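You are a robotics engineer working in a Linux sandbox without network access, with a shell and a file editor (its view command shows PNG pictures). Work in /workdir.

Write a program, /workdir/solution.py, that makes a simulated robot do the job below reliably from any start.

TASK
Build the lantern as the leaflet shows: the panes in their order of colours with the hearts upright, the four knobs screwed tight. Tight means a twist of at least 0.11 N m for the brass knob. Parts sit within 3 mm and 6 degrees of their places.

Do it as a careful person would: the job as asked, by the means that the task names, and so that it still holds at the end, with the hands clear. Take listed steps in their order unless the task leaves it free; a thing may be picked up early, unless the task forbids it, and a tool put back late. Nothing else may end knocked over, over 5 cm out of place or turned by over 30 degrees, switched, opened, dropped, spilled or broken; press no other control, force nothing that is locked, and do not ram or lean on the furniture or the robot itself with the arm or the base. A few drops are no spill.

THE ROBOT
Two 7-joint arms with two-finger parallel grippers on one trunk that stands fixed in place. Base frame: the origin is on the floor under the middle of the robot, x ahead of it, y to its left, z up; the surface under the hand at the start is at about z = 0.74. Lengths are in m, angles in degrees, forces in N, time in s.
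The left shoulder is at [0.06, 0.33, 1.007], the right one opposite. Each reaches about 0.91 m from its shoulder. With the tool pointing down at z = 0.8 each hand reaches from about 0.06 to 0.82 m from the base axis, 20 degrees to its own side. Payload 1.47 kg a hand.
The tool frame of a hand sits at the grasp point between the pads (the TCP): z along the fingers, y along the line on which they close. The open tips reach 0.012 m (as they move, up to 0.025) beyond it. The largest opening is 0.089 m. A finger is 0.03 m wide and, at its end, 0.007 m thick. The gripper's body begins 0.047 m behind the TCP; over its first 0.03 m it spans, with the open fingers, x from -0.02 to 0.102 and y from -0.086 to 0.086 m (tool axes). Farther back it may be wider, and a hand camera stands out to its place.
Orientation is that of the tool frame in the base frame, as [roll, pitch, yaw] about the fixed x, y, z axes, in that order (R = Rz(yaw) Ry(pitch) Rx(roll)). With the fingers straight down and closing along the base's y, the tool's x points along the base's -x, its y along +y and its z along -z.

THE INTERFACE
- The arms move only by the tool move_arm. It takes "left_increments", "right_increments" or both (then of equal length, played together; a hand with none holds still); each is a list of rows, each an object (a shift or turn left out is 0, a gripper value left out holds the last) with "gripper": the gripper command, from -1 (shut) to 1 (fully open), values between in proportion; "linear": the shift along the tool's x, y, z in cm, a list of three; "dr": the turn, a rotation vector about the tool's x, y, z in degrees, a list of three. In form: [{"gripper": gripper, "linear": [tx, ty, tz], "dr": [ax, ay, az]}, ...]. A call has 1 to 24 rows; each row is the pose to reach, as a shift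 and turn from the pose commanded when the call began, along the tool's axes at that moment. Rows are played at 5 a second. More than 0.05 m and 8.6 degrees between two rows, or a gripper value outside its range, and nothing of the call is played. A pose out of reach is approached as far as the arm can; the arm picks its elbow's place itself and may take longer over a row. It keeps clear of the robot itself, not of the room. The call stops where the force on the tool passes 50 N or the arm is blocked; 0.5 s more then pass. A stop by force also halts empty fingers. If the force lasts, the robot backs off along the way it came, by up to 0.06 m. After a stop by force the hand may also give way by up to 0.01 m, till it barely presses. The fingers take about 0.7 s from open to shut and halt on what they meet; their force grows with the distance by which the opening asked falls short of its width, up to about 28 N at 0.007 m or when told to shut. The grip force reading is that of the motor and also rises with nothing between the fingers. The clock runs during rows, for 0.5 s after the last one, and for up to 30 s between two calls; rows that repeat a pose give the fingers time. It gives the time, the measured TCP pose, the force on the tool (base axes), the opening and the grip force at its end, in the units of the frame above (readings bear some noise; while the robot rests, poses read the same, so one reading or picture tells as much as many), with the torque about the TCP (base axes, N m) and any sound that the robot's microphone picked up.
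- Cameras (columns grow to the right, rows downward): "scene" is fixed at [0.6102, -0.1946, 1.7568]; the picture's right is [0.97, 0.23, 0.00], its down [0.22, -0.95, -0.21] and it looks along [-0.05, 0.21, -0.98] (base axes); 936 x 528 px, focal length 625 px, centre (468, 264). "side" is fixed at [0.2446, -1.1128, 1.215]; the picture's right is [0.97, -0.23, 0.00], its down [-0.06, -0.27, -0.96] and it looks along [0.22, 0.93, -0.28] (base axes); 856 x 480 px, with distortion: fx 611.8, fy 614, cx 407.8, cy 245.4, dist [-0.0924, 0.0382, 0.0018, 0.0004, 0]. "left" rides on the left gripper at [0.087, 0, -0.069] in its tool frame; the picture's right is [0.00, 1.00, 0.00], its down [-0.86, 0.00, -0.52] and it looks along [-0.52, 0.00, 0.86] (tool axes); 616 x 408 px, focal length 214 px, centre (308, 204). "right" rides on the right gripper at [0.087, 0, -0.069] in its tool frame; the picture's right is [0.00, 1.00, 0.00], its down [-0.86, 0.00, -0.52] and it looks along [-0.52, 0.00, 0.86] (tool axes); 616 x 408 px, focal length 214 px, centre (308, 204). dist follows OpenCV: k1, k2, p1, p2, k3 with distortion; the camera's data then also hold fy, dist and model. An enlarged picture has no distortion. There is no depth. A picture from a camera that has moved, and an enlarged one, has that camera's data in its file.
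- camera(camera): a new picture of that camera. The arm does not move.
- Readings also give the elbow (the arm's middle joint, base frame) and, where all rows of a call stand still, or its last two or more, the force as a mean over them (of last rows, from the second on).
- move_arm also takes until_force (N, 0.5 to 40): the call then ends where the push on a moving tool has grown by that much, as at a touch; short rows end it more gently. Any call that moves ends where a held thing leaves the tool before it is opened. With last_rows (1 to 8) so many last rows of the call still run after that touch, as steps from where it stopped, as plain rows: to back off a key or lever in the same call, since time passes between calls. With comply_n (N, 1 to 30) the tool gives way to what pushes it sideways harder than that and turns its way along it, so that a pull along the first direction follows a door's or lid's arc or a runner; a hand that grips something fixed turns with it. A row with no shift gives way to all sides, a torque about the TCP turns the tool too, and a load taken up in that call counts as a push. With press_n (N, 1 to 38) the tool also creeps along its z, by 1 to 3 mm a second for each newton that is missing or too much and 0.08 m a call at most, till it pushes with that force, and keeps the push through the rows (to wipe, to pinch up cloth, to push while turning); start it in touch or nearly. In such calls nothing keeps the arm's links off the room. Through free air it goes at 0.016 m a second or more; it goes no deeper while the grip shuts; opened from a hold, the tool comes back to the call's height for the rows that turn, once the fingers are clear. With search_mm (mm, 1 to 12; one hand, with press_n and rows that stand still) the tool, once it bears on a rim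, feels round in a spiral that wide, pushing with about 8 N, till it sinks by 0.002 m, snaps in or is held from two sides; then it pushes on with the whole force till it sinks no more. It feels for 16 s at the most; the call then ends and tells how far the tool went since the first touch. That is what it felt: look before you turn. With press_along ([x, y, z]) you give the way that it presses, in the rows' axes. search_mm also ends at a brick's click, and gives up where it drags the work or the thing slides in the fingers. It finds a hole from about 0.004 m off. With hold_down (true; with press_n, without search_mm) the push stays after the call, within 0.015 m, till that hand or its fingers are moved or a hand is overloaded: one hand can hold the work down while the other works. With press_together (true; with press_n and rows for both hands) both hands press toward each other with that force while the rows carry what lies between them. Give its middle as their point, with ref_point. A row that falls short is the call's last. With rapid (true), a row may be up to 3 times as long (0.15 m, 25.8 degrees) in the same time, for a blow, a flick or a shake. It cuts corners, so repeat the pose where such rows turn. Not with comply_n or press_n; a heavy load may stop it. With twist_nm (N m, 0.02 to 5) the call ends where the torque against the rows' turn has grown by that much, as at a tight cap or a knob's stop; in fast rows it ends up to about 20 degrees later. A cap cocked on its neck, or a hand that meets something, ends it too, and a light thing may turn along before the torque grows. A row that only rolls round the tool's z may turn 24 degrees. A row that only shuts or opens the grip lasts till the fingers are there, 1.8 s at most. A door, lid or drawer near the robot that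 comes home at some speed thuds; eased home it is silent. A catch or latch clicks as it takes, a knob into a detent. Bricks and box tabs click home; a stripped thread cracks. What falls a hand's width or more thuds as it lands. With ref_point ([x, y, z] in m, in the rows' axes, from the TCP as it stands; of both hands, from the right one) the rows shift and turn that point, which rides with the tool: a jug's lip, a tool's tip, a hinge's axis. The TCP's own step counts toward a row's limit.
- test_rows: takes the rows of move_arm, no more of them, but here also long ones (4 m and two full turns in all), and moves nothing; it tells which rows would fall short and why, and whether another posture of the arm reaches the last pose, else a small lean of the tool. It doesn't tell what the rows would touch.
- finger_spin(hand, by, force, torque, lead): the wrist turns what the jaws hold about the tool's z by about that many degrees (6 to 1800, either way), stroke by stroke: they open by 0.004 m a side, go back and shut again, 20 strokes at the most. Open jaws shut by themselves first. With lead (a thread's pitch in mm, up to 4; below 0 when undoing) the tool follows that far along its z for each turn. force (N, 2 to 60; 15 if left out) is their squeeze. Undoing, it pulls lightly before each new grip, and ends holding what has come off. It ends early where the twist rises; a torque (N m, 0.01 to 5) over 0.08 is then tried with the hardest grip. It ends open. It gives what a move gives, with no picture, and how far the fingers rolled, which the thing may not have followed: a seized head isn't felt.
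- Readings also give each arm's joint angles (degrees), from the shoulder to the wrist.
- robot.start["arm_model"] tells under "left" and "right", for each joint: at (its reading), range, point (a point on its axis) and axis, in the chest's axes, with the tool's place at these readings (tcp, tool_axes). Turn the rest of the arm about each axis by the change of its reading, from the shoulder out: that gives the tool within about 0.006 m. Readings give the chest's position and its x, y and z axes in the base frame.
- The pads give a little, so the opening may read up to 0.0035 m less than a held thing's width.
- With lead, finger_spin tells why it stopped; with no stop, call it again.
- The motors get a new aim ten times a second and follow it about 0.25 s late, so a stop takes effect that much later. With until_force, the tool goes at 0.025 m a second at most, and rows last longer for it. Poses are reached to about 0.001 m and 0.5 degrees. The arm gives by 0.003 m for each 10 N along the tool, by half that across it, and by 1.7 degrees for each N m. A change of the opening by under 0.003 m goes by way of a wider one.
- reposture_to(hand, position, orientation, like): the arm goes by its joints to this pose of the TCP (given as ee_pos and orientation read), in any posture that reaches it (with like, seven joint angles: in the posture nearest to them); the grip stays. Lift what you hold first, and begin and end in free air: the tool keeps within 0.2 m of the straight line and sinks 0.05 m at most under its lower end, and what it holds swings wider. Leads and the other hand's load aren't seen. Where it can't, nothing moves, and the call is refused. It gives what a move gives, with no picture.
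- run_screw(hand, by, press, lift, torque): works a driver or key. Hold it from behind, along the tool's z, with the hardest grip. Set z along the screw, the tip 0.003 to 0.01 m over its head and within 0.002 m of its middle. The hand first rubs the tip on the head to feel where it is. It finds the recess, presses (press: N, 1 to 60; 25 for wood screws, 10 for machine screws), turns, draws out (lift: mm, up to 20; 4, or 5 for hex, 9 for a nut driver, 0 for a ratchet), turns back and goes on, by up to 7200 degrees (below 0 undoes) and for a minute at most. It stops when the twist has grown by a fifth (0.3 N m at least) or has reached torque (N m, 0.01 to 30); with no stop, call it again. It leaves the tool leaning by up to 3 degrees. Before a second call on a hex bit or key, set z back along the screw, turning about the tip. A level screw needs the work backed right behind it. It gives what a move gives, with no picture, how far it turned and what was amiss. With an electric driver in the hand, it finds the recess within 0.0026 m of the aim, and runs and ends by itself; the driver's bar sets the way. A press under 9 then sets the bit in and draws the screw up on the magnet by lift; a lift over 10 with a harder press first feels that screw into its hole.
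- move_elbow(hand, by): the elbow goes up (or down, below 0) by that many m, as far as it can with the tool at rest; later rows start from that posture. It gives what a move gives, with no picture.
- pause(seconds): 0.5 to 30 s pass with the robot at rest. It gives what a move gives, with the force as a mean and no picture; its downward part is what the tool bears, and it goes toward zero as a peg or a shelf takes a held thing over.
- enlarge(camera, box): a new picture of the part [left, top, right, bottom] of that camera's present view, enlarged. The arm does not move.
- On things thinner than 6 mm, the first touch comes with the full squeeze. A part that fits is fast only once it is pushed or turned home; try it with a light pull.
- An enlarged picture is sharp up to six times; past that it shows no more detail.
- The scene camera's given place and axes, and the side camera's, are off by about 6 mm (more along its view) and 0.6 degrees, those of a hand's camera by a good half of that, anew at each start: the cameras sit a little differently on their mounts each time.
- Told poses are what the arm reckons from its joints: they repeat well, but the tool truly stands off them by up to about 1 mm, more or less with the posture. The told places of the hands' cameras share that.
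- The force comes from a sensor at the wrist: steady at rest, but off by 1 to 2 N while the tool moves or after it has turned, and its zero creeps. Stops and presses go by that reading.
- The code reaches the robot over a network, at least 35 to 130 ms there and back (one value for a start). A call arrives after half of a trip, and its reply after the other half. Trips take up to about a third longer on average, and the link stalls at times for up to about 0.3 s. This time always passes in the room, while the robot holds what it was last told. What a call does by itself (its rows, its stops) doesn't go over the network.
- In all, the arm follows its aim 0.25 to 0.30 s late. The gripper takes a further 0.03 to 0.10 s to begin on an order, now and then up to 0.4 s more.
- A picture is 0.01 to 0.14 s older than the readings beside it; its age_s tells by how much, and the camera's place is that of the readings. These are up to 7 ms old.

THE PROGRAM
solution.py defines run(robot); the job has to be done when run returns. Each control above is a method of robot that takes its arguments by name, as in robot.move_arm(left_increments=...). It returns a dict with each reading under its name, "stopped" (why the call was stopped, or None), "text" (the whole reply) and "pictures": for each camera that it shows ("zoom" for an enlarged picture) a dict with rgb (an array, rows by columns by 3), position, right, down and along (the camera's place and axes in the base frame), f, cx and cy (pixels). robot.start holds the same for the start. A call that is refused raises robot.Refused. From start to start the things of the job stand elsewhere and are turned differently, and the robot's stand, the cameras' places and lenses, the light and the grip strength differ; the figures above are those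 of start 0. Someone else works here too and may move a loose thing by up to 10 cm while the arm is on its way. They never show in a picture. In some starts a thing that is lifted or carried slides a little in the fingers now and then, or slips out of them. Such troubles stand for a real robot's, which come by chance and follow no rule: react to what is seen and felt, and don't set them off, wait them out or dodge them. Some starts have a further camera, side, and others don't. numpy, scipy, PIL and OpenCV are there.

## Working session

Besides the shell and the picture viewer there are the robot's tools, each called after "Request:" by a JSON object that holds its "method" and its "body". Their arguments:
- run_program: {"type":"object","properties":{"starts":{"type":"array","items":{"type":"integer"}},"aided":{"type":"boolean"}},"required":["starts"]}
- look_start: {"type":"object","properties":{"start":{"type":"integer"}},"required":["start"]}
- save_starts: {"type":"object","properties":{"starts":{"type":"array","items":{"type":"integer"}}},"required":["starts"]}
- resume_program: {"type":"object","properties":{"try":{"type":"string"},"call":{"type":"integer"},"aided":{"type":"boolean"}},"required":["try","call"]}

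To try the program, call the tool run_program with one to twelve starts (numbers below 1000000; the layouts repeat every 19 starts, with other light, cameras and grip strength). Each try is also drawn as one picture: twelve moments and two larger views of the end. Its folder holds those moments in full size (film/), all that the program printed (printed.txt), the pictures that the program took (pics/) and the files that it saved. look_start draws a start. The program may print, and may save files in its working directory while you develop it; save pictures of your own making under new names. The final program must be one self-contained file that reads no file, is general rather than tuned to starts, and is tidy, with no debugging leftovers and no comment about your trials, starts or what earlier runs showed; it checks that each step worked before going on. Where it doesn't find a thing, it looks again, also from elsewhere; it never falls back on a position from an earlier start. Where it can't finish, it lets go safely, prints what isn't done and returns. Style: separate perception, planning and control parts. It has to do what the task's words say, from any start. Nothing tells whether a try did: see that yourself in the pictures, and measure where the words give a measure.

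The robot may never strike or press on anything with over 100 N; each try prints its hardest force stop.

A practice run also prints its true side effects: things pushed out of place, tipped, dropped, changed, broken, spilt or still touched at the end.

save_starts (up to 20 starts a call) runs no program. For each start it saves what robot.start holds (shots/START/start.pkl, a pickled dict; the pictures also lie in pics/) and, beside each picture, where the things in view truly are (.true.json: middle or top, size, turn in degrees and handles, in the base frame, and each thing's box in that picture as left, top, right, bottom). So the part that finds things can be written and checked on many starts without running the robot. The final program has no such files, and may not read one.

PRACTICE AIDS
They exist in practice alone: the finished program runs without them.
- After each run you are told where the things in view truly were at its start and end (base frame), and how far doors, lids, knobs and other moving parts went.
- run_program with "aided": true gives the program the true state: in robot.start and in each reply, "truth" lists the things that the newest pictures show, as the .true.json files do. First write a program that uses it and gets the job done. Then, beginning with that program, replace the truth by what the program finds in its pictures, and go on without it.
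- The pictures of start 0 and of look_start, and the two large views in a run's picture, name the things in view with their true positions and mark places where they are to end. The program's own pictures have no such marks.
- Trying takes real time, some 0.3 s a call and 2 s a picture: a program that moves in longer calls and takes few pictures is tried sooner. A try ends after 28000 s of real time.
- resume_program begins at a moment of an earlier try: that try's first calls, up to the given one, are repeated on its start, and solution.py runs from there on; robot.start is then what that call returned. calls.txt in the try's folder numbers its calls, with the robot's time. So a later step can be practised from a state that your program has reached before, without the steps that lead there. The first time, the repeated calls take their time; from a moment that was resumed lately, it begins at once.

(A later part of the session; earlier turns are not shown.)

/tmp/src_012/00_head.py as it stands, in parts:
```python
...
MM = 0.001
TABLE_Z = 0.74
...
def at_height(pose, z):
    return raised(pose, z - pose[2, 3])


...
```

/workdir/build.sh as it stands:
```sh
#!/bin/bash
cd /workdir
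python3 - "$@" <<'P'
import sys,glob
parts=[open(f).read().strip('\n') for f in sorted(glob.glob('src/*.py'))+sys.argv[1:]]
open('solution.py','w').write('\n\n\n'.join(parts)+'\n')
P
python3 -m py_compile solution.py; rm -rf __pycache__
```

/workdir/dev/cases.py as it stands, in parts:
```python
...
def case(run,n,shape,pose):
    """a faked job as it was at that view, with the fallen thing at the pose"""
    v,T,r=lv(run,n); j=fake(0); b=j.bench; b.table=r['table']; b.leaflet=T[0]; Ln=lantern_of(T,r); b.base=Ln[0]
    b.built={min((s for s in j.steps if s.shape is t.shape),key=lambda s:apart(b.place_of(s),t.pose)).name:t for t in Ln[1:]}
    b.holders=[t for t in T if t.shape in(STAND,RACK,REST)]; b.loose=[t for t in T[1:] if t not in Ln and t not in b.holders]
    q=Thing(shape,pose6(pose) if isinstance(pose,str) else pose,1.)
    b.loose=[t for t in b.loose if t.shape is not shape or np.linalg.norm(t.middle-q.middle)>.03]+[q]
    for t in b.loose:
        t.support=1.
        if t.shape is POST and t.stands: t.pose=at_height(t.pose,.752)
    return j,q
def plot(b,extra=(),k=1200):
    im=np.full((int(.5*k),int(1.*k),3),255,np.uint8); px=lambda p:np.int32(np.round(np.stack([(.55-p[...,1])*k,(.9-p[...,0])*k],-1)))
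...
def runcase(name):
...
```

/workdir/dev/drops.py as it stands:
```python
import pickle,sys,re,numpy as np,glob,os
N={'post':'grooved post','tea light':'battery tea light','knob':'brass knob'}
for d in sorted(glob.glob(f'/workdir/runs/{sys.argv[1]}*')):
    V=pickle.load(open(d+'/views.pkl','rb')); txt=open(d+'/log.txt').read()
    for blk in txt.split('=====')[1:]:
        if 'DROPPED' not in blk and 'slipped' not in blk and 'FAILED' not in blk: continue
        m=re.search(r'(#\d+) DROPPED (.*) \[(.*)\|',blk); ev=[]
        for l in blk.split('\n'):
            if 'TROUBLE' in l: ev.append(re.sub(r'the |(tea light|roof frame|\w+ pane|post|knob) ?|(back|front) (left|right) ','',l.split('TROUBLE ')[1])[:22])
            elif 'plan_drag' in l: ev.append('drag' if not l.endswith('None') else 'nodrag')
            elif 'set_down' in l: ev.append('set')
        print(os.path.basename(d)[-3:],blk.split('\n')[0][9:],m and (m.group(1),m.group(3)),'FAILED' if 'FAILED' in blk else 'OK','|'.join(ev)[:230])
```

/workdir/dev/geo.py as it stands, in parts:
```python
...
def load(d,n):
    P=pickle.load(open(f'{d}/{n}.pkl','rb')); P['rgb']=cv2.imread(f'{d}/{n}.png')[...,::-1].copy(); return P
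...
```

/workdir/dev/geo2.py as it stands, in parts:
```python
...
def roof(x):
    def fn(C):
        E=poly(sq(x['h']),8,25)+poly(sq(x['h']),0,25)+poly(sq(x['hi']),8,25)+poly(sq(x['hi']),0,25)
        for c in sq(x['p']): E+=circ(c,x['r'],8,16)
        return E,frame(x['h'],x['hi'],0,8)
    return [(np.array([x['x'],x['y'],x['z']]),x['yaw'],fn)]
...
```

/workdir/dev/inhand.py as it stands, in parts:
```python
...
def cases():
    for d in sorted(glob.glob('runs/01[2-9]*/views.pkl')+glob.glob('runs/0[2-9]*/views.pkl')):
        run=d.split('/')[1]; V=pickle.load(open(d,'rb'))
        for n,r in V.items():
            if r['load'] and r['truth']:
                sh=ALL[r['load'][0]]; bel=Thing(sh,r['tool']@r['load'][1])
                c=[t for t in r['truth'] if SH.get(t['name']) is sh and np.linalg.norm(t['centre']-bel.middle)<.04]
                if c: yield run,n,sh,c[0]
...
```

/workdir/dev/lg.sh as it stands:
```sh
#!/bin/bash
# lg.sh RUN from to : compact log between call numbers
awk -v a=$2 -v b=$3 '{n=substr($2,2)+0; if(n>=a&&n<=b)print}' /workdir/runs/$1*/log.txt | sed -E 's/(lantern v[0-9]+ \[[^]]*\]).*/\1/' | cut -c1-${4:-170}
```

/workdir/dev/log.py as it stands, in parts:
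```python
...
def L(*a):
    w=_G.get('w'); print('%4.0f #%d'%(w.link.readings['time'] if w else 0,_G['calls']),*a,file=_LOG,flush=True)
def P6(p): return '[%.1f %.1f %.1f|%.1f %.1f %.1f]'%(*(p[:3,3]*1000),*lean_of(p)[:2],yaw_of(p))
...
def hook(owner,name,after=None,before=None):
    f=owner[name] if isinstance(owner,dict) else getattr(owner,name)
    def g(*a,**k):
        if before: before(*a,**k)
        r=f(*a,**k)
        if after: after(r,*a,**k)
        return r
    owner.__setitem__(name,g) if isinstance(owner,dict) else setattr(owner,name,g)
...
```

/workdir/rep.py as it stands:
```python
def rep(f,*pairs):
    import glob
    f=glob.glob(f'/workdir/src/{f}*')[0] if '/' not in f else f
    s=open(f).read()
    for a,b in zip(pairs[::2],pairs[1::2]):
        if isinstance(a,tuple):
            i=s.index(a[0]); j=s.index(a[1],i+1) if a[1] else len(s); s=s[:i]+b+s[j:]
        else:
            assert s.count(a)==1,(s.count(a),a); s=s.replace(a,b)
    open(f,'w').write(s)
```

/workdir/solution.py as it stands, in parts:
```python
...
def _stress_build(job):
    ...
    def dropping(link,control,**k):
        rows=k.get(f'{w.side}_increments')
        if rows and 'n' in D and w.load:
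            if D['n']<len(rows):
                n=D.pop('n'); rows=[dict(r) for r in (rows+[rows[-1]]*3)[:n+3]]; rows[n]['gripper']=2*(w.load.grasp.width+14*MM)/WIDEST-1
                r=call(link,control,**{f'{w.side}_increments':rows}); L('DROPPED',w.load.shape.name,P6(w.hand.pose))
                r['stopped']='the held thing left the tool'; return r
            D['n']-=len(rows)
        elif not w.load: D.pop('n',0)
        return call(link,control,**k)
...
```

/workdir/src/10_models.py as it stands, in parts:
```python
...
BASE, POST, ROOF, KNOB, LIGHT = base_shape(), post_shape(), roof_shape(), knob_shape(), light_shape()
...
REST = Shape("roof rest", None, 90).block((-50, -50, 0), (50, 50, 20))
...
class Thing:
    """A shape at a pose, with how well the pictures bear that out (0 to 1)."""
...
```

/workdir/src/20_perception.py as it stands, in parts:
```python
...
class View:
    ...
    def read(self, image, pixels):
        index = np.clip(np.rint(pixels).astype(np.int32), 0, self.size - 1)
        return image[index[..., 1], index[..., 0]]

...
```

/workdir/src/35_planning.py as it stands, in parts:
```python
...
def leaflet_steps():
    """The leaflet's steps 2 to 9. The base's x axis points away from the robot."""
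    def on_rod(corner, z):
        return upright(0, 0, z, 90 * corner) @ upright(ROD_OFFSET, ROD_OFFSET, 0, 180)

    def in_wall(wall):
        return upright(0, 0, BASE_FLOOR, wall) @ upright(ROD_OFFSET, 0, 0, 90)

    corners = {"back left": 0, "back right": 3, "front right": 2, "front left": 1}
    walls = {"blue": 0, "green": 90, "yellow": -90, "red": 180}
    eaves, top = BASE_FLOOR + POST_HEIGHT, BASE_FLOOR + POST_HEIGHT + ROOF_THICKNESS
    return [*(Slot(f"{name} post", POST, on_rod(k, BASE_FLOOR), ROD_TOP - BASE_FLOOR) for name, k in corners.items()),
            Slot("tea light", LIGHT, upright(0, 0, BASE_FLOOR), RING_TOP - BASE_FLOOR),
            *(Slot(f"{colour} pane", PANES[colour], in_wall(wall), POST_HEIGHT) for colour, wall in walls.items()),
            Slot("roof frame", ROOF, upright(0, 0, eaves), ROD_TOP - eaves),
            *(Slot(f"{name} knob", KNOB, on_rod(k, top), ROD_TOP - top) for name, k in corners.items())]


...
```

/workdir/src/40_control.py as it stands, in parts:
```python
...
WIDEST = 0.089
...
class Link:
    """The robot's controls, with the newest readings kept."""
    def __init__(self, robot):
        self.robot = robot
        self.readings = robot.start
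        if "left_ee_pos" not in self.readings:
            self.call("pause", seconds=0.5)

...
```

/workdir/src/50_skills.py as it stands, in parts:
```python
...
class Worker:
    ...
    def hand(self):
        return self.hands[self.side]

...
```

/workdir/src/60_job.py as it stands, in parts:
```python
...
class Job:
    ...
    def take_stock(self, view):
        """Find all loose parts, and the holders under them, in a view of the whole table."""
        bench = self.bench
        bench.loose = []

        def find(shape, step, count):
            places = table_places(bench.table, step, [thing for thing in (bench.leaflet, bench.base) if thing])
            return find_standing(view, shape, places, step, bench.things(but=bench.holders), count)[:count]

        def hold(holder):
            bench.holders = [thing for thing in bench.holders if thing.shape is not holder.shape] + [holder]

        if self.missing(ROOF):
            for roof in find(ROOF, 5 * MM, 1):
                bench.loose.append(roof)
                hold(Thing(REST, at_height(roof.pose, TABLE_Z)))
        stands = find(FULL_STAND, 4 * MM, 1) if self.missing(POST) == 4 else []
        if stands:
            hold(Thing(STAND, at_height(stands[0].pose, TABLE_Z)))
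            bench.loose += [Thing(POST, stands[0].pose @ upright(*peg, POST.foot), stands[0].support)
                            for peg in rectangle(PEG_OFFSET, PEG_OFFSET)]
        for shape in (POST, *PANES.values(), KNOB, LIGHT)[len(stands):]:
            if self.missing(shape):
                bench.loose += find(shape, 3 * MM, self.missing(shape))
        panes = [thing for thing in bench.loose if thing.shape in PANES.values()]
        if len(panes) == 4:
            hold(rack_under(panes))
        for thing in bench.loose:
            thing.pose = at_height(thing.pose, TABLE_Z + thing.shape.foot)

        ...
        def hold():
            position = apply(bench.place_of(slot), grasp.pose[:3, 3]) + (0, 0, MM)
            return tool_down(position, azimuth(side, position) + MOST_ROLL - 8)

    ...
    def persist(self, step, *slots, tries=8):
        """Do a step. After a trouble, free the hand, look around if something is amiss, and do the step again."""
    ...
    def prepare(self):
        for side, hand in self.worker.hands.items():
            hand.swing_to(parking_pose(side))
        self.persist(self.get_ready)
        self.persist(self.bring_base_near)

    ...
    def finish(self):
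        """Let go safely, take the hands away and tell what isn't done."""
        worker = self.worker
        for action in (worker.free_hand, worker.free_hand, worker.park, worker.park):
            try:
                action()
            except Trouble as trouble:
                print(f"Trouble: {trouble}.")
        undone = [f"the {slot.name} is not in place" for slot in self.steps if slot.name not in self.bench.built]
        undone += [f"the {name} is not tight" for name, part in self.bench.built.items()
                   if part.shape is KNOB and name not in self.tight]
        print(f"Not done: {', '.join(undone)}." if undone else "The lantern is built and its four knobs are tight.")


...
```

```bash
cd /workdir; python3 - <<'P'
from rep import rep
rep('60','''                hold(Thing(REST, at_height(roof.pose, TABLE_Z)))
''','''                if not any(thing.shape is REST for thing in bench.holders):
                    hold(Thing(REST, at_height(roof.pose, TABLE_Z)))
''')
rep('dev/cases.py',"    return j,q\n","    if shape is ROOF: b.holders=[t for t in b.holders if t.shape is not REST]\n    return j,q\n")
P
python3 - <<'P'
exec(open('/workdir/dev/cases.py').read())
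for c in ('r206','r207'): runcase(c)
P
(python3 dev/mc.py knob 30 1 > /tmp/k.txt 2>&1 &  python3 dev/mc.py post 30 1 > /tmp/p.txt 2>&1; wait); cut -c1-150 /tmp/k.txt /tmp/p.txt
```

```text
r206 rL3/7>0 | ok 0s
r207 rL1/5>0 | ok 0s
8 front right knob [ 532. -172.] ax 22 pane rack 12 kR11/30>45 >65 kR7/20>45 >0 kR1 ok 9s
8 back right knob [ 498. -311.] ax 4 knob 3 kR10/20>58 >12 kR1 ok 5s
0 front left knob [ 681. -143.] ax -104 pane rack 27 kR15/20>59 >12 kR1 ok 6s
13 back right knob [414. -21.] ax -148 base 42 drag[-148.   26.]/45 kL4/45>33 >12 kL1 ok 7s
9 front right knob [490. -26.] ax 156 base 6 kL12/45>50 >65 kL4/45>20 >0 kR3 ok 11s
14 front left knob [ 479. -232.] ax -61 pane rack 21 kR6/45>33 >12 kR1 ok 6s
16 front right knob [ 459. -117.] ax -87 base 17 kR9/45>33 >12 kR1 ok 3s
15 front right knob [466. -61.] ax 84 pane rack 7 kR4/30>55 >65 kR11/20>45 >0 kR1 ok 7s
6 front left knob [ 618. -129.] ax 152 pane rack 8 kR12/0>25 >65 kR4/45>20 >0 kR1 ok 9s
17 front left knob [ 421. -246.] ax -153 pane rack 68 kL5/45>33 >12 kL1 ok 6s
3 back left knob [647.   9.] ax 53 base 6 kL1 ok 1s
9 back left knob [637. 116.] ax -64 leaflet 27 kR15/45>33 >12 kR1 ok 2s
17 back right knob [ 633. -112.] ax 45 pane rack 36 kR11/20>25 >45 kR1 ok 5s
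7 back right knob [ 513. -168.] ax 118 pane rack 16 kL5/0>45 >45 kR3 ok 7s
2 front left knob [512. -57.] ax 86 pane rack 10 kL6/30>30 >90 kL4/45>33 >12 kL1 ok 12s
10 back left knob [637.  51.] ax 16 leaflet 18 kL11/30>18 >45 kL1 ok 4s
14 front left knob [ 400. -194.] ax 16 pane rack 75 kL5/45>33 >12 kR3 ok 5s
12 front left knob [ 770. -134.] ax 51 leaflet 75 kR5/30>55 >65 kR3/0>53 >12 kR1 ok 8s
4 back left knob [442.  42.] ax 160 base 51 kL4/45>33 >12 kL1 ok 6s
11 front right knob [ 584. -120.] ax 47 pane rack 5 kR16/30>42 >45 kR1 ok 4s
6 back right knob [458. -75.] ax -176 pane rack 62 drag[-141.   51.]/25 kL4/45>33 >12 kL1 ok 6s
7 back left knob [ 585. -170.] ax -44 pane rack 16 kR13/20>58 >12 kR1 ok 3s
4 back left knob [458. -23.] ax 103 base 48 kL7/45>33 >12 kL1 ok 6s
6 back right knob [ 597. -113.] ax 40 pane rack 21 kR10/30>54 >65 kL6/45>20 >0 kL1 ok 8s
2 back left knob [665. -40.] ax 77 leaflet 5 kL10/0>25 >65 kL6/45>20 >0 kL1 ok 8s
17 front left knob [ 457. -285.] ax -68 pane rack 49 kR6/45>33 >12 kR1 ok 4s
1 front right knob [462. -53.] ax 49 base 36 kL4/30>55 >65 kL11/45>31 >12 kR3 ok 8s
8 back right knob [ 573. -146.] ax -116 base 31 drag[ 10. -28.]/45 kR9/45>33 >12 kR1 ok 3s
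11 front left knob [ 672. -224.] ax 137 pane rack 21 kR6/0>45 >45 kR1 ok 6s
10 front right knob [ 584. -248.] ax -120 pane rack 52 kR6/45>33 >12 kR1 ok 3s
30 of 30
8 front right post [ 562. -145.] ax 22 green pane 22 drag[30.  0.]/0 pL1 ok 2s
8 back right post [429.  25.] ax 19 base 34 drag[-98. -17.]/25 pL4/30>60 >0 pL1 ok 3s
8 front left post [473.  48.] ax -142 post stand 9 pL7/45>45 >0 pL1 ok 2s
12 front left post [463. 240.] ax -13 tea light 18 pL8/30>60 >0 pL1 ok 3s
13 front right post [393. 144.] ax 47 post stand 11 pL3/30>60 >0 pL1 ok 2s
13 front right post [421. 107.] ax -80 post stand 26 pL4/30>60 >0 pL1 ok 3s
2 back right post [597. 152.] ax -12 base 6 pL1 ok 1s
7 back right post [634.  46.] ax -100 post 32 drag[ 46. -39.]/0 pL4/30>60 >0 pL1 ok 3s
3 front left post [482. 113.] ax 33 post stand 20 pL4/30>60 >0 pL1 ok 1s
0 back right post [536. 147.] ax 80 post stand 17 pL6/30>60 >0 pL1 ok 4s
13 back left post [637.  72.] ax -76 base 8 pL9 >90 pL4/30>60 >0 pL1 ok 6s
16 front left post [658. 109.] ax -90 post stand 3 pL11/30>60 >0 pL1 ok 1s
5 front left post [539. 104.] ax 124 tea light 13 pL4/30>60 >0 pL1 ok 1s
15 front right post [477.  94.] ax -167 base 15 pR4/30>60 >0 pL3 ok 1s
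16 back left post [652.  51.] ax -106 post stand 8 pL1 >90 pL3/30>60 >0 pL1 ok 3s
12 front right post [538. 299.] ax 100 tea light 37 pL4/30>60 >0 pL1 ok 1s
11 front right post [545. 176.] ax 70 post stand 5 pL15/20>20 >90 pL3/30>60 >0 pL1 ok 4s
1 back right post [563. 161.] ax 106 base 4 pL4/30>60 >0 pL1 ok 1s
15 back right post [552. 103.] ax 168 base 9 pL14 >90 pL4/30>60 >0 pL1 ok 3s
9 back right post [419. 259.] ax -90 tea light 6 pL4/30>60 >0 pL1 ok 1s
11 front right post [483. 108.] ax 34 post stand 16 pL4/30>60 >0 pL1 ok 1s
4 back right post [429. -80.] ax 3 pane rack 43 kR5 >0 drag[-26. -15.]/0 drag[-150.    0.]/0 pR4/30>60 >0 pR1 ok 6s
2 front right post [520. 188.] ax -117 post stand 6 pL12/45>45 >90 pL3/30>60 >0 pL1 ok 5s
15 front left post [493. 108.] ax 11 tea light 9 pR4/30>60 >0 pL3 ok 0s
0 front left post [704. 188.] ax 85 leaflet 9  FAIL no hand can bring the front left post to its place 1s
18 back right post [530. 188.] ax -69 base 5 pL4/30>60 >0 pL1 ok 1s
15 front left post [601. 174.] ax -99 post stand 5 pL7/30>60 >0 pL1 ok 1s
1 front left post [654. 166.] ax -173 post stand 15 pL9/30>60 >0 pL1 ok 1s
4 back left post [534. 133.] ax 114 base 9 pL2 >90 pL3/30>60 >0 pL1 ok 4s
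17 front left post [408. -74.] ax 102 base 14 pL7/30>60 >0 pL1 ok 1s
29 of 30
```

```bash
cd /workdir; python3 - <<'P'
from rep import rep
rep('35','thing.middle + shift) > 45 * MM','thing.middle + shift) > 60 * MM')
P
cat > dev/stress.py <<'P'
# Practice only: the fingers are opened on purpose in mid carry, to exercise the recovery.
def _stress_build(job):
    w=job.worker; rng=np.random.default_rng(int(abs(w.link.readings['left_ee_pos'][0])*1e4+abs(w.cameras['left'].whole['f'])*100)+_SEED)
    job.prepare()
    pick=lambda kind,n:list(rng.choice([s.name for s in job.steps if kind in s.name],n,replace=False))
    doomed=pick('knob',4)*2+['roof frame'] if _LATE else pick('post',3)+pick('pane',3)+['tea light']*2; D={}
    L('doomed',doomed)
    hook(Job,'put_in',None,lambda j,slot,t:slot.name in doomed and (doomed.remove(slot.name),D.update(n=int(rng.integers(1,26)))))
    call=Link.call
    def dropping(link,control,**k):
        rows=k.get(f'{w.side}_increments')
        if rows and 'n' in D and w.load:
            if D['n']<len(rows):
                n=D.pop('n'); rows=[dict(r) for r in (rows+[rows[-1]]*3)[:n+3]]; rows[n]['gripper']=min(1,2*(w.load.grasp.width+14*MM)/WIDEST-1)
                r=call(link,control,**{f'{w.side}_increments':rows}); L('DROPPED',w.load.shape.name,P6(w.hand.pose))
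                r['stopped']='the held thing left the tool'; return r
            D['n']-=len(rows)
        elif not w.load: D.pop('n',0)
        return call(link,control,**k)
    Link.call=dropping
    for slot in job.steps:
        if slot.name in job.bench.built: continue
        if slot.shape is ROOF:
            if not _LATE: return
            job.persist(job.square_posts,tries=3)
        try: job.persist(job.install,slot,tries=6)
        except Exception as e:
            L('FAILED',slot.name,traceback.format_exc() if not isinstance(e,Trouble) else ''); print('FAILED',slot.name,repr(e)); return
    job.persist(job.tighten,job.steps[-1])
Job.build=_stress_build
_print=print
print=lambda *a,**k:None if str(a[0]).startswith(('Trouble','Trying','Not done')) else _print(*a,**k)
_SEED=0
_LATE=True
P
./build.sh dev/log.py dev/stress.py; python3 dev/plansim.py 0 5 11 | cut -c1-200
```

```text
0 slide[-35.   0.] left 0 pL1 pL1 pL1 pL1 tL5 bR4 gR2 yR1 rR1 sq2 sq1 sq1 sq1 rL4 kR3 kR1 kR1 kR4/20>20 >0 kR1 st[room 20/19 reach 238 lean 55 yaw -98 roll -127|work 78 108] st[room 20/19 reach 171 le
5 kL0 >0 slide[-110.   10.] left 0 pL1 pL1 pL1 pL1 tL1 bR4 gR2 yR1 rR1 sq1 sq1 sq1 sq1 rL4 kL1 kL1 kR3 kR1 st[room 17/19 reach 228 lean 55 yaw -89 roll -116|work 95 130] st[room 17/19 reach 232 lean 5
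11 tL1 >0 slide[-95.  15.] left 0 pL1 pL1 pL1 pL1 tL1 bR5 gR2 yR1 rR1 sq1 sq1 sq1 sq1 rL4 kL1 kR3 kR1 kR1 st[room 16/12 reach 54 lean 55 yaw -59 roll -87|work 125 208] st[room 17/19 reach 334 lean 55 
```

Request:
{"method": "run_program", "body": {"starts": [208,209,210,211], "aided": true}}

```text
start 208: the program ran to its end; ended at 871 s after 473 calls; force stops 0; side effects: ln knob0 was dropped, not set down; ln knob1 was dropped, not set down; picture: runs/020_start208/film.png
truly, at the start (base frame, m): lantern base middle [0.635, 0.083, 0.806], turned -73.0 degrees; grooved post middle [0.609, 0.277, 0.802], turned -85.0 degrees; grooved post middle [0.614, 0.218, 0.802], turned 5.0 degrees; grooved post middle [0.668, 0.282, 0.802], turned -85.0 degrees; grooved post middle [0.674, 0.223, 0.802], turned -175.0 degrees; red pane middle [0.651, -0.063, 0.799], turned -100.0 degrees; yellow pane middle [0.562, -0.047, 0.799], turned -100.0 degrees; blue pane middle [0.696, -0.07, 0.799], turned -100.0 degrees; green pane middle [0.607, -0.055, 0.799], turned -100.0 degrees; battery tea light middle [0.52, 0.115, 0.759], turned -100.0 degrees; roof frame middle [0.607, 0.421, 0.764], turned -120.0 degrees; brass knob middle [0.646, -0.175, 0.753], turned -137.0 degrees; brass knob middle [0.542, -0.143, 0.753], turned -9.0 degrees; brass knob middle [0.756, -0.156, 0.753], turned 53.0 degrees; brass knob middle [0.823, -0.136, 0.753], turned -101.0 degrees; roof rest middle [0.607, 0.421, 0.75], turned -120.0 degrees
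truly, at the end (base frame, m): lantern base middle [0.581, 0.064, 0.806], turned -90.0 degrees; grooved post middle [0.626, 0.109, 0.808], turned 179.0 degrees; grooved post middle [0.626, 0.019, 0.808], turned 89.0 degrees; grooved post middle [0.536, 0.11, 0.808], turned -90.0 degrees; grooved post middle [0.535, 0.02, 0.808], turned 0.0 degrees; red pane middle [0.536, 0.065, 0.807], turned -91.0 degrees; yellow pane middle [0.581, 0.02, 0.807], turned 180.0 degrees; blue pane middle [0.626, 0.064, 0.807], turned -91.0 degrees; green pane middle [0.582, 0.11, 0.807], turned -1.0 degrees; battery tea light middle [0.58, 0.065, 0.777], turned -111.0 degrees; roof frame middle [0.58, 0.065, 0.862], turned 180.0 degrees; brass knob middle [0.6, -0.123, 0.753], turned -94.0 degrees; brass knob middle [0.626, 0.109, 0.883], turned -147.0 degrees; brass knob middle [0.756, -0.156, 0.753], turned 53.0 degrees; brass knob middle [0.823, -0.136, 0.753], turned -101.0 degrees; roof rest middle [0.607, 0.421, 0.75], turned -120.0 degrees
FAILED back right knob AttributeError("'NoneType' object has no attribute 'side'")

start 209: the program ran to its end; ended at 2294 s after 1134 calls; force stops 0; side effects: ln knob0 was dropped, not set down; ln roof was dropped, not set down; ln knob2 was dropped, not set down; picture: runs/020_start209/film.png
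truly, at the start (base frame, m): lantern base middle [0.608, 0.011, 0.806], turned -8.0 degrees; grooved post middle [0.592, 0.199, 0.802], turned -91.0 degrees; grooved post middle [0.591, 0.139, 0.802], turned -1.0 degrees; grooved post middle [0.652, 0.198, 0.802], turned -91.0 degrees; grooved post middle [0.651, 0.138, 0.802], turned 179.0 degrees; red pane middle [0.584, -0.193, 0.799], turned -78.0 degrees; yellow pane middle [0.496, -0.212, 0.799], turned -78.0 degrees; blue pane middle [0.628, -0.183, 0.799], turned -78.0 degrees; green pane middle [0.54, -0.202, 0.799], turned -78.0 degrees; battery tea light middle [0.477, 0.088, 0.759], turned -135.0 degrees; roof frame middle [0.684, 0.335, 0.764], turned -91.0 degrees; brass knob middle [0.499, -0.086, 0.753], turned -174.0 degrees; brass knob middle [0.698, -0.232, 0.753], turned 38.0 degrees; brass knob middle [0.666, -0.279, 0.753], turned 137.0 degrees; brass knob middle [0.68, -0.151, 0.753], turned -11.0 degrees; pane rack middle [0.562, -0.198, 0.754], turned -78.0 degrees
truly, at the end (base frame, m): lantern base middle [0.572, 0.01, 0.806], turned -8.0 degrees; grooved post middle [0.522, -0.027, 0.808], turned -7.0 degrees; grooved post middle [0.535, 0.061, 0.808], turned -99.0 degrees; grooved post middle [0.624, 0.048, 0.808], turned 172.0 degrees; grooved post middle [0.611, -0.041, 0.808], turned 81.0 degrees; red pane middle [0.528, 0.017, 0.807], turned -99.0 degrees; yellow pane middle [0.566, -0.034, 0.807], turned -9.0 degrees; blue pane middle [0.617, 0.003, 0.807], turned -99.0 degrees; green pane middle [0.579, 0.055, 0.807], turned -9.0 degrees; battery tea light middle [0.572, 0.011, 0.777], turned -175.0 degrees; roof frame middle [0.573, 0.011, 0.862], turned -98.0 degrees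; brass knob middle [0.521, -0.027, 0.883], turned 126.0 degrees; brass knob middle [0.623, 0.048, 0.883], turned -53.0 degrees; brass knob middle [0.534, 0.062, 0.879], turned -140.0 degrees; brass knob middle [0.61, -0.041, 0.883], turned 11.0 degrees

start 210: the program ran to its end; ended at 1819 s after 895 calls; force stops 0; side effects: ln knob1 was dropped, not set down; ln knob0 was dropped, not set down; ln knob3 was dropped, not set down; ln knob2 was dropped, not set down; picture: runs/020_start210/film.png
truly, at the start (base frame, m): lantern base middle [0.634, 0.072, 0.806], turned -100.0 degrees; grooved post middle [0.624, 0.282, 0.802], turned -93.0 degrees; grooved post middle [0.62, 0.222, 0.802], turned -3.0 degrees; grooved post middle [0.684, 0.278, 0.802], turned -93.0 degrees; grooved post middle [0.68, 0.218, 0.802], turned 177.0 degrees; red pane middle [0.647, -0.135, 0.799], turned -89.0 degrees; yellow pane middle [0.557, -0.136, 0.799], turned -89.0 degrees; blue pane middle [0.692, -0.134, 0.799], turned -89.0 degrees; green pane middle [0.602, -0.135, 0.799], turned -89.0 degrees; battery tea light middle [0.518, 0.112, 0.759], turned -8.0 degrees; roof frame middle [0.647, 0.41, 0.764], turned -99.0 degrees; brass knob middle [0.578, -0.251, 0.753], turned 159.0 degrees; brass knob middle [0.63, -0.065, 0.753], turned 10.0 degrees; brass knob middle [0.691, -0.055, 0.753], turned 156.0 degrees; brass knob middle [0.691, -0.211, 0.753], turned 27.0 degrees; pane rack middle [0.625, -0.135, 0.754], turned -89.0 degrees
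truly, at the end (base frame, m): lantern base middle [0.544, 0.057, 0.806], turned -102.0 degrees; grooved post middle [0.598, 0.091, 0.808], turned 168.0 degrees; grooved post middle [0.51, 0.11, 0.808], turned -102.0 degrees; grooved post middle [0.492, 0.022, 0.808], turned -12.0 degrees; grooved post middle [0.579, 0.004, 0.808], turned 77.0 degrees; red pane middle [0.5, 0.066, 0.807], turned -102.0 degrees; yellow pane middle [0.536, 0.013, 0.807], turned -13.0 degrees; blue pane middle [0.588, 0.047, 0.807], turned -102.0 degrees; green pane middle [0.554, 0.1, 0.807], turned -12.0 degrees; battery tea light middle [0.544, 0.057, 0.777], turned -42.0 degrees; roof frame middle [0.545, 0.057, 0.862], turned -102.0 degrees; brass knob middle [0.598, 0.091, 0.883], turned -126.0 degrees; brass knob middle [0.491, 0.022, 0.883], turned -153.0 degrees; brass knob middle [0.579, 0.003, 0.883], turned 44.0 degrees; brass knob middle [0.51, 0.11, 0.879], turned 49.0 degrees

start 211: the program ran to its end; ended at 886 s after 439 calls; force stops 0; side effects: none; picture: runs/020_start211/film.png
truly, at the start (base frame, m): lantern base middle [0.567, 0.076, 0.806], turned 112.0 degrees; grooved post middle [0.575, 0.275, 0.802], turned -87.0 degrees; grooved post middle [0.578, 0.215, 0.802], turned 3.0 degrees; grooved post middle [0.635, 0.278, 0.802], turned -87.0 degrees; grooved post middle [0.638, 0.218, 0.802], turned -177.0 degrees; red pane middle [0.568, -0.11, 0.799], turned -90.0 degrees; yellow pane middle [0.478, -0.11, 0.799], turned -90.0 degrees; blue pane middle [0.613, -0.11, 0.799], turned -90.0 degrees; green pane middle [0.523, -0.11, 0.799], turned -90.0 degrees; battery tea light middle [0.48, 0.202, 0.759], turned 124.0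 degrees; roof frame middle [0.655, 0.393, 0.764], turned -84.0 degrees; brass knob middle [0.644, -0.034, 0.753], turned -145.0 degrees; brass knob middle [0.505, -0.213, 0.753], turned 28.0 degrees; brass knob middle [0.618, -0.177, 0.753], turned -87.0 degrees; brass knob middle [0.563, -0.226, 0.753], turned 98.0 degrees; pane rack middle [0.545, -0.11, 0.754], turned -90.0 degrees
truly, at the end (base frame, m): lantern base middle [0.548, 0.06, 0.806], turned 112.0 degrees; grooved post middle [0.523, 0.002, 0.808], turned 21.0 degrees; grooved post middle [0.489, 0.085, 0.808], turned -69.0 degrees; grooved post middle [0.572, 0.118, 0.808], turned -158.0 degrees; grooved post middle [0.607, 0.035, 0.808], turned 112.0 degrees; red pane middle [0.506, 0.043, 0.807], turned -67.0 degrees; yellow pane middle [0.565, 0.018, 0.807], turned -158.0 degrees; blue pane middle [0.589, 0.077, 0.807], turned -67.0 degrees; green pane middle [0.531, 0.102, 0.807], turned -159.0 degrees; battery tea light middle [0.549, 0.06, 0.777], turned 101.0 degrees; roof frame middle [0.548, 0.06, 0.862], turned -158.0 degrees; brass knob middle [0.644, -0.034, 0.753], turned -145.0 degrees; brass knob middle [0.512, 0.07, 0.769], turned 39.0 degrees; brass knob middle [0.618, -0.177, 0.753], turned -87.0 degrees; brass knob middle [0.563, -0.226, 0.753], turned 98.0 degrees
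FAILED back left knob Lost('the knob is not where it was seen')
```

```bash
cd /workdir; python3 dev/drops.py 020 | cut -c1-200; for r in 208 209 210 211; do echo == $r; grep -E "DROPPED|set_down|SOUND|slipped" runs/020_start$r/log.txt | cut -c1-90; done; ls runs/020_start208 | grep -v "^v[0-9]\|state"; grep -il "dropped, not" -r runs/*/*.txt | head
```

```text
208 roof frame ('#282', '629.1 460.0 896.8') OK slipped out of fingers
208 back left knob ('#328', '547.4 -123.8 931.1') OK slipped out of fingers|slipped out of fingers|lantern is not where i|doesn't sit in its pla
208 back right knob ('#419', '639.4 -109.6 953.7') FAILED slipped out of fingers|slipped out of fingers
209 roof frame ('#255', '596.4 100.3 928.1') OK slipped out of fingers
209 back left knob ('#308', '665.9 -279.9 903.1') OK slipped out of fingers|set|set|set|set|slipped out of fingers|slipped out of fingers|set|set|set|robot refused move_arm|set
209 back right knob ('#612', '680.4 -151.5 874.3') OK slipped out of fingers|robot refused move_arm|set
209 front right knob ('#718', '718.5 -236.3 953.5') OK set|slipped out of fingers|set|robot refused move_arm|set
209 front left knob ('#824', '526.2 105.9 953.3') OK slipped out of fingers|set|set|set|set|set|set|set|set|no hand can bring to i|slipped out of fingers
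210 back left post None OK slipped out of fingers|is not where it was se
210 roof frame ('#347', '686.8 394.2 926.9') OK slipped out of fingers
210 back left knob ('#392', '623.0 -34.5 929.7') OK slipped out of fingers|slipped out of fingers
210 back right knob ('#471', '669.3 -171.0 954.3') OK slipped out of fingers|slipped out of fingers
210 front right knob ('#548', '616.3 -47.0 954.7') OK slipped out of fingers|set|set|set|slipped out of fingers
210 front left knob ('#719', '671.1 -39.3 916.8') OK set|slipped out of fingers|set|set|slipped out of fingers
211 roof frame ('#251', '591.9 267.1 926.8') OK slipped out of fingers
211 back left knob ('#300', '571.4 113.2 930.8') FAILED slipped out of fingers|doesn't sit in its pla|slipped out of fingers|doesn't sit in its pla|is not where it was se|is not where it was se|is not
== 208
 114 #53 set_down [730.0 410.0 740.0|-0.0 0.0 6.8]
 578 #282 DROPPED roof frame [629.1 460.0 896.8|-0.0 0.0 150.3]
 580 #283 TROUBLE the roof frame slipped out of the fingers
 651 #328 SOUND thud
 651 #328 DROPPED knob [547.4 -123.8 931.1|-0.3 -0.3 53.1]
 653 #329 TROUBLE the knob slipped out of the fingers
 686 #354 DROPPED knob [625.8 109.9 930.9|-0.1 -0.0 146.9]
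 688 #355 TROUBLE the knob slipped out of the fingers
 804 #419 DROPPED knob [639.4 -109.6 953.7|-0.3 0.1 26.7]
 806 #420 TROUBLE the knob slipped out of the fingers
 835 #445 SOUND thud
 835 #445 DROPPED knob [642.3 -125.6 943.6|0.0 -0.2 -104.9]
 837 #446 TROUBLE the knob slipped out of the fingers
== 209
 519 #255 SOUND thud
 519 #255 DROPPED roof frame [596.4 100.3 928.1|0.2 -0.0 84.9]
 521 #256 TROUBLE the roof frame slipped out of the fingers
 650 #308 DROPPED knob [665.9 -279.9 903.1|-0.0 -0.0 -119.9]
 652 #309 TROUBLE the knob slipped out of the fingers
 719 #345 set_down [570.0 -110.0 746.4|5.4 44.7 83.3]
 778 #368 set_down [570.0 -110.0 746.4|-43.7 -10.6 -156.7]
 831 #386 set_down [680.0 -80.0 748.2|-65.0 -0.0 -178.0]
 882 #407 set_down [680.0 -70.0 748.1|-64.7 -6.2 -177.2]
 922 #421 TROUBLE the knob slipped out of the fingers
 993 #455 TROUBLE the knob slipped out of the fingers
1059 #490 set_down [680.0 -80.0 748.2|-65.0 -0.0 -178.0]
1110 #511 set_down [680.0 -70.0 748.2|-64.9 2.9 -177.2]
1176 #537 set_down [520.0 130.0 743.7|23.5 4.8 5.0]
1227 #563 set_down [698.3 -232.8 739.9|0.0 0.0 -30.0]
1300 #612 DROPPED knob [680.4 -151.5 874.3|-0.1 0.0 -149.9]
1302 #613 TROUBLE the knob slipped out of the fingers
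1343 #646 set_down [680.6 -151.9 739.9|0.0 0.0 -150.0]
1446 #705 set_down [720.0 -240.0 740.0|0.0 0.0 -112.2]
1474 #718 SOUND thud
1474 #718 DROPPED knob [718.5 -236.3 953.5|0.1 0.1 -3.6]
1476 #719 TROUBLE the knob slipped out of the fingers
1538 #752 set_down [730.0 -240.0 741.9|-11.7 -2.5 -172.3]
1581 #773 set_down [730.5 -240.9 740.0|-0.0 0.0 -96.2]
1671 #824 SOUND thud
1671 #824 DROPPED knob [526.2 105.9 953.3|0.0 -0.2 1.0]
1673 #825 TROUBLE the knob slipped out of the fingers
1740 #861 set_down [540.0 -110.0 740.0|-0.0 -0.0 -115.4]
1788 #884 set_down [540.0 -110.0 740.0|-0.0 0.0 -95.4]
1834 #905 set_down [540.0 -110.0 740.0|-0.0 0.0 -95.4]
1878 #924 set_down [540.0 -110.0 740.0|-0.0 0.0 -95.4]
1925 #946 set_down [540.0 -110.0 740.0|-0.0 0.0 -95.4]
1968 #965 set_down [540.0 -110.0 740.0|-0.0 0.0 -95.4]
2012 #985 set_down [540.0 -110.0 740.0|-0.0 0.0 -95.4]
2058 #1006 set_down [540.0 -110.0 740.0|-0.0 0.0 -95.4]
2102 #1035 SOUND thud
2102 #1035 DROPPED knob [541.3 -110.8 954.2|0.1 -0.1 -137.2]
2104 #1036 TROUBLE the knob slipped out of the fingers
== 210
 118 #54 set_down [530.0 190.0 740.0|-0.0 0.0 -96.6]
 158 #73 SOUND thud
 160 #74 TROUBLE the post slipped out of the fingers
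 800 #347 DROPPED roof frame [686.8 394.2 926.9|0.1 -0.2 81.2]
 802 #348 TROUBLE the roof frame slipped out of the fingers
 874 #392 SOUND thud
 874 #392 DROPPED knob [623.0 -34.5 929.7|0.2 -0.2 -43.0]
 876 #393 TROUBLE the knob slipped out of the fingers
 908 #419 SOUND thud
 908 #419 DROPPED knob [580.4 -213.0 930.8|-0.2 -0.0 -110.4]
 910 #420 TROUBLE the knob slipped out of the fingers
 993 #471 SOUND thud
 993 #471 DROPPED knob [669.3 -171.0 954.3|-0.0 -0.2 -34.8]
 995 #472 TROUBLE the knob slipped out of the fingers
1031 #499 SOUND thud
1031 #499 DROPPED knob [656.4 -37.6 954.6|-0.1 -0.0 -30.7]
1033 #500 TROUBLE the knob slipped out of the fingers
1108 #548 SOUND thud
1108 #548 DROPPED knob [616.3 -47.0 954.7|0.1 -0.4 -6.8]
1110 #549 TROUBLE the knob slipped out of the fingers
1168 #583 set_down [650.0 -40.0 748.2|-2.4 65.0 86.2]
1216 #602 set_down [670.0 -50.0 746.4|-44.1 9.2 164.7]
1274 #626 set_down [660.0 -30.0 741.9|11.7 -2.6 -13.4]
1306 #639 SOUND thud
1306 #639 DROPPED knob [628.8 -18.8 953.1|-0.0 -0.0 39.5]
1308 #640 TROUBLE the knob slipped out of the fingers
1425 #706 set_down [670.0 -40.0 740.0|-0.0 0.0 -54.6]
1452 #719 DROPPED knob [671.1 -39.3 916.8|-0.0 0.1 -63.2]
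1454 #720 TROUBLE the knob slipped out of the fingers
1520 #756 set_down [660.0 -30.0 746.4|44.2 -8.4 -13.4]
1583 #783 set_down [660.0 -30.0 741.9|-11.8 -2.3 -173.4]
1616 #798 DROPPED knob [660.5 -31.8 901.1|0.0 0.1 -62.4]
1618 #799 TROUBLE the knob slipped out of the fingers
== 211
 516 #251 SOUND thud
 516 #251 DROPPED roof frame [591.9 267.1 926.8|-0.2 -0.0 65.3]
 519 #252 TROUBLE the roof frame slipped out of the fingers
 649 #300 DROPPED knob [571.4 113.2 930.8|-0.1 0.1 142.7]
 651 #301 TROUBLE the knob slipped out of the fingers
 720 #339 DROPPED knob [573.3 118.9 930.6|-0.3 -0.1 145.5]
 721 #340 TROUBLE the knob slipped out of the fingers
calls.txt
film
film.png
log.txt
pics
printed.txt
solution.py
views.pkl
```

```bash
cd /workdir; dev/lg.sh 020_start208 446 475 200 | head -20; grep -A22 "FAILED" runs/020_start208/log.txt | grep "File\|Error" | cut -c1-140; grep "refused" runs/020_start209/log.txt | cut -c1-250;  dev/lg.sh 020_start209 613 646 150; dev/lg.sh 020_start209 309 540 190 | grep -E "pin_down|took|set_down|TROUB|inhand"
```

```text
 837 #446 TROUBLE the knob slipped out of the fingers
 844 #460 lantern v080 [-0.01 0.02 -0.67|0.14 -0.20 -0.02]
 844 #460 stock knob 757 -156 1.00; knob 824 -135 1.00; knob 602 -123 0.98
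 844 #460 seek True v080 knob [756.7 -155.5 740.0|-0.0 0.0 0.0] 1.00 knob [823.9 -134.7 740.0|-0.0 0.0 0.0] 1.00 knob [601.6 -123.3 740.0|-0.0 0.0 0.0] 0.98
 853 #464 refind v081 None 
 857 #466 pin_down v081 v082 knob [601.6 -123.3 740.0|-0.0 0.0 0.0] 0.98 -> knob [600.2 -122.8 766.5|0.2 -0.2 -142.7] 0.79 tilt 180
 857 #466 FAILED back right knob Traceback (most recent call last):
  File "solution.py", line 2700, in _stress_build
  File "solution.py", line 2612, in g
  File "solution.py", line 2552, in persist
  File "solution.py", line 2456, in install
  File "solution.py", line 2388, in fetch
  File "solution.py", line 2613, in g
  File "solution.py", line 2654, in <lambda>
AttributeError: 'NoneType' object has no attribute 'side'
1216 #556 TROUBLE the robot refused move_arm: the rows must be a list of 1 to 24 entries
1329 #637 TROUBLE the robot refused move_arm: the rows must be a list of 1 to 24 entries
1570 #766 TROUBLE the robot refused move_arm: the rows must be a list of 1 to 24 entries
1302 #613 TROUBLE the knob slipped out of the fingers
1310 #627 lantern v109 [-1.06 0.15 0.84|-0.01 -0.05 -0.48]
1310 #627 stock knob 679 -152 1.00; knob 499 -86 1.00; knob 521 131 1.00
1310 #627 seek True v109 knob [679.3 -152.4 740.0|-0.0 0.0 0.0] 1.00 knob [498.9 -86.2 740.0|-0.0 0.0 0.0] 1.00 knob [521.2 130.8 740.0|-0.0 0.0 0.0] 
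1318 #631 refind v110 knob [680.4 -152.5 739.9|-0.0 -0.1 0.0] 0.91 [ 1.1 -0.1 -0.1]
1323 #634   settle [-0.4  0.2 -0.3]
1326 #635   feel False off [0.  0.2 0.2] F [0.1 0.  0.2] w 38.0
1329 #637 took right knob [680.6 -151.9 739.9|-0.1 0.0 0.0] 0.00 cost 0.9 w 21.5 j3 7
1329 #637 TROUBLE the robot refused move_arm: the rows must be a list of 1 to 24 entries
1331 #639 inhand v112 d [-0.4 -0.2  1. ] [ 0.  0. -0.] 0.61
1335 #642   settle [ 0.2  0.2 -0.1]
1337 #643   feel False off [ 0.3  0.3 -0. ] F [ 0.1 -0.1 -0.4] w 21.5
1340 #644   feel True off [0.4 0.  6.1] F [0.5 0.1 0.4] w 21.5
1343 #646 set_down [680.6 -151.9 739.9|0.0 0.0 -150.0]
 652 #309 TROUBLE the knob slipped out of the fingers
 673 #329 pin_down v060 v061 knob [729.6 -238.5 760.9|47.4 -75.6 -57.8] 0.00 -> knob [732.1 -240.9 750.5|48.3 -75.9 -57.3] 0.99 tilt 90
 695 #336 took right knob [731.5 -240.1 750.6|-48.2 75.7 -57.8] 0.00 cost 14.5 w 28.5 j3 15
 704 #339 inhand v063 d [-0.7  1.6  4.5] [0.  0.1 0. ] 0.68
 719 #345 set_down [570.0 -110.0 746.4|5.4 44.7 83.3]
 730 #350 pin_down v064 v065 knob [570.0 -110.0 746.4|5.4 44.7 83.3] 0.00 -> knob [590.8 -83.5 760.2|-37.2 -42.0 38.9] 0.97 tilt 124
 758 #359 took right knob [591.5 -83.9 760.0|-37.1 -41.7 39.0] 0.00 cost 9.9 w 22.0 j3 52
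 767 #362 inhand v067 d [0.8 0.1 0.5] [ 0.   0.2 -0. ] 0.84
 778 #368 set_down [570.0 -110.0 746.4|-43.7 -10.6 -156.7]
 786 #372 pin_down v068 v069 knob [570.0 -110.0 746.4|-43.7 -10.6 -156.7] 0.00 -> knob [571.6 -104.7 751.3|86.2 25.6 -165.4] 0.96 tilt 90
 813 #379 took right knob [571.7 -105.3 750.8|85.4 25.4 -165.2] 0.00 cost 7.2 w 22.0 j3 42
 817 #381 inhand v071 d [-2.3 -0.1  1.2] [ 0.  -0.1 -0. ] 0.61
 831 #386 set_down [680.0 -80.0 748.2|-65.0 -0.0 -178.0]
 842 #391 pin_down v072 v073 knob [680.0 -80.0 748.2|-65.0 -0.0 -178.0] 0.00 -> knob [678.9 -77.2 751.3|90.0 -0.1 -177.4] 0.94 tilt 90
 869 #399 took right knob [678.6 -77.7 751.0|89.4 -0.1 -177.4] 0.00 cost 5.4 w 21.5 j3 34
 871 #401 inhand v075 d [-1.9 -0.   1.1] [ 0.  -0.1  0. ] 0.63
 882 #407 set_down [680.0 -70.0 748.1|-64.7 -6.2 -177.2]
 893 #412 pin_down v076 v077 knob [680.0 -70.0 748.1|-64.7 -6.2 -177.2] 0.00 -> knob [684.3 -65.2 751.2|89.5 7.0 -176.4] 0.96 tilt 90
 918 #419 took right knob [684.4 -65.5 750.9|89.1 7.0 -176.5] 0.00 cost 8.5 w 23.2 j3 38
 922 #421 TROUBLE the knob slipped out of the fingers
 950 #441 pin_down v080 v081 knob [685.1 -34.4 775.2|-0.9 -2.2 -0.0] 0.00 -> knob [686.7 -35.4 766.6|0.7 -0.3 58.4] 0.76 tilt 179
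 977 #449 took right knob [686.7 -34.6 766.5|-0.1 0.2 58.4] 0.00 cost 11.1 w 22.0 j3 18
 984 #452 inhand v083 d [-0.3 -0.1  0.2] [-0.  -0.4 -0. ] 0.77
 993 #455 TROUBLE the knob slipped out of the fingers
1020 #475 pin_down v085 v086 knob [591.0 -126.9 756.6|87.6 -12.0 171.9] 0.00 -> knob [591.8 -127.7 751.4|89.1 -12.4 170.1] 0.94 tilt 90
1047 #483 took right knob [591.7 -128.3 751.2|88.6 -12.3 170.2] 0.00 cost 3.9 w 22.0 j3 37
1049 #485 inhand v088 d [-2.  -0.2  1.3] [-0.  -0.2 -0. ] 0.68
1059 #490 set_down [680.0 -80.0 748.2|-65.0 -0.0 -178.0]
1070 #495 pin_down v089 v090 knob [680.0 -80.0 748.2|-65.0 -0.0 -178.0] 0.00 -> knob [676.7 -76.1 750.9|89.8 3.2 176.7] 0.96 tilt 90
1095 #502 took right knob [676.4 -76.6 750.6|89.3 3.2 176.7] 0.00 cost 6.5 w 21.5 j3 34
1098 #504 inhand v092 d [-1.8 -0.2  1.8] [-0.  -0.1 -0. ] 0.68
1110 #511 set_down [680.0 -70.0 748.2|-64.9 2.9 -177.2]
1121 #516 pin_down v093 v094 knob [680.0 -70.0 748.2|-64.9 2.9 -177.2] 0.00 -> knob [684.6 -66.7 751.8|89.6 -5.2 -176.7] 0.93 tilt 90
1153 #529 took left knob [684.3 -65.5 751.6|89.3 -5.2 -176.6] 0.00 cost 15.7 w 23.2 j3 28
1163 #532 inhand v096 d [-1.   0.   0.1] [-0.   0.1 -0. ] 0.79
1176 #537 set_down [520.0 130.0 743.7|23.5 4.8 5.0]
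```

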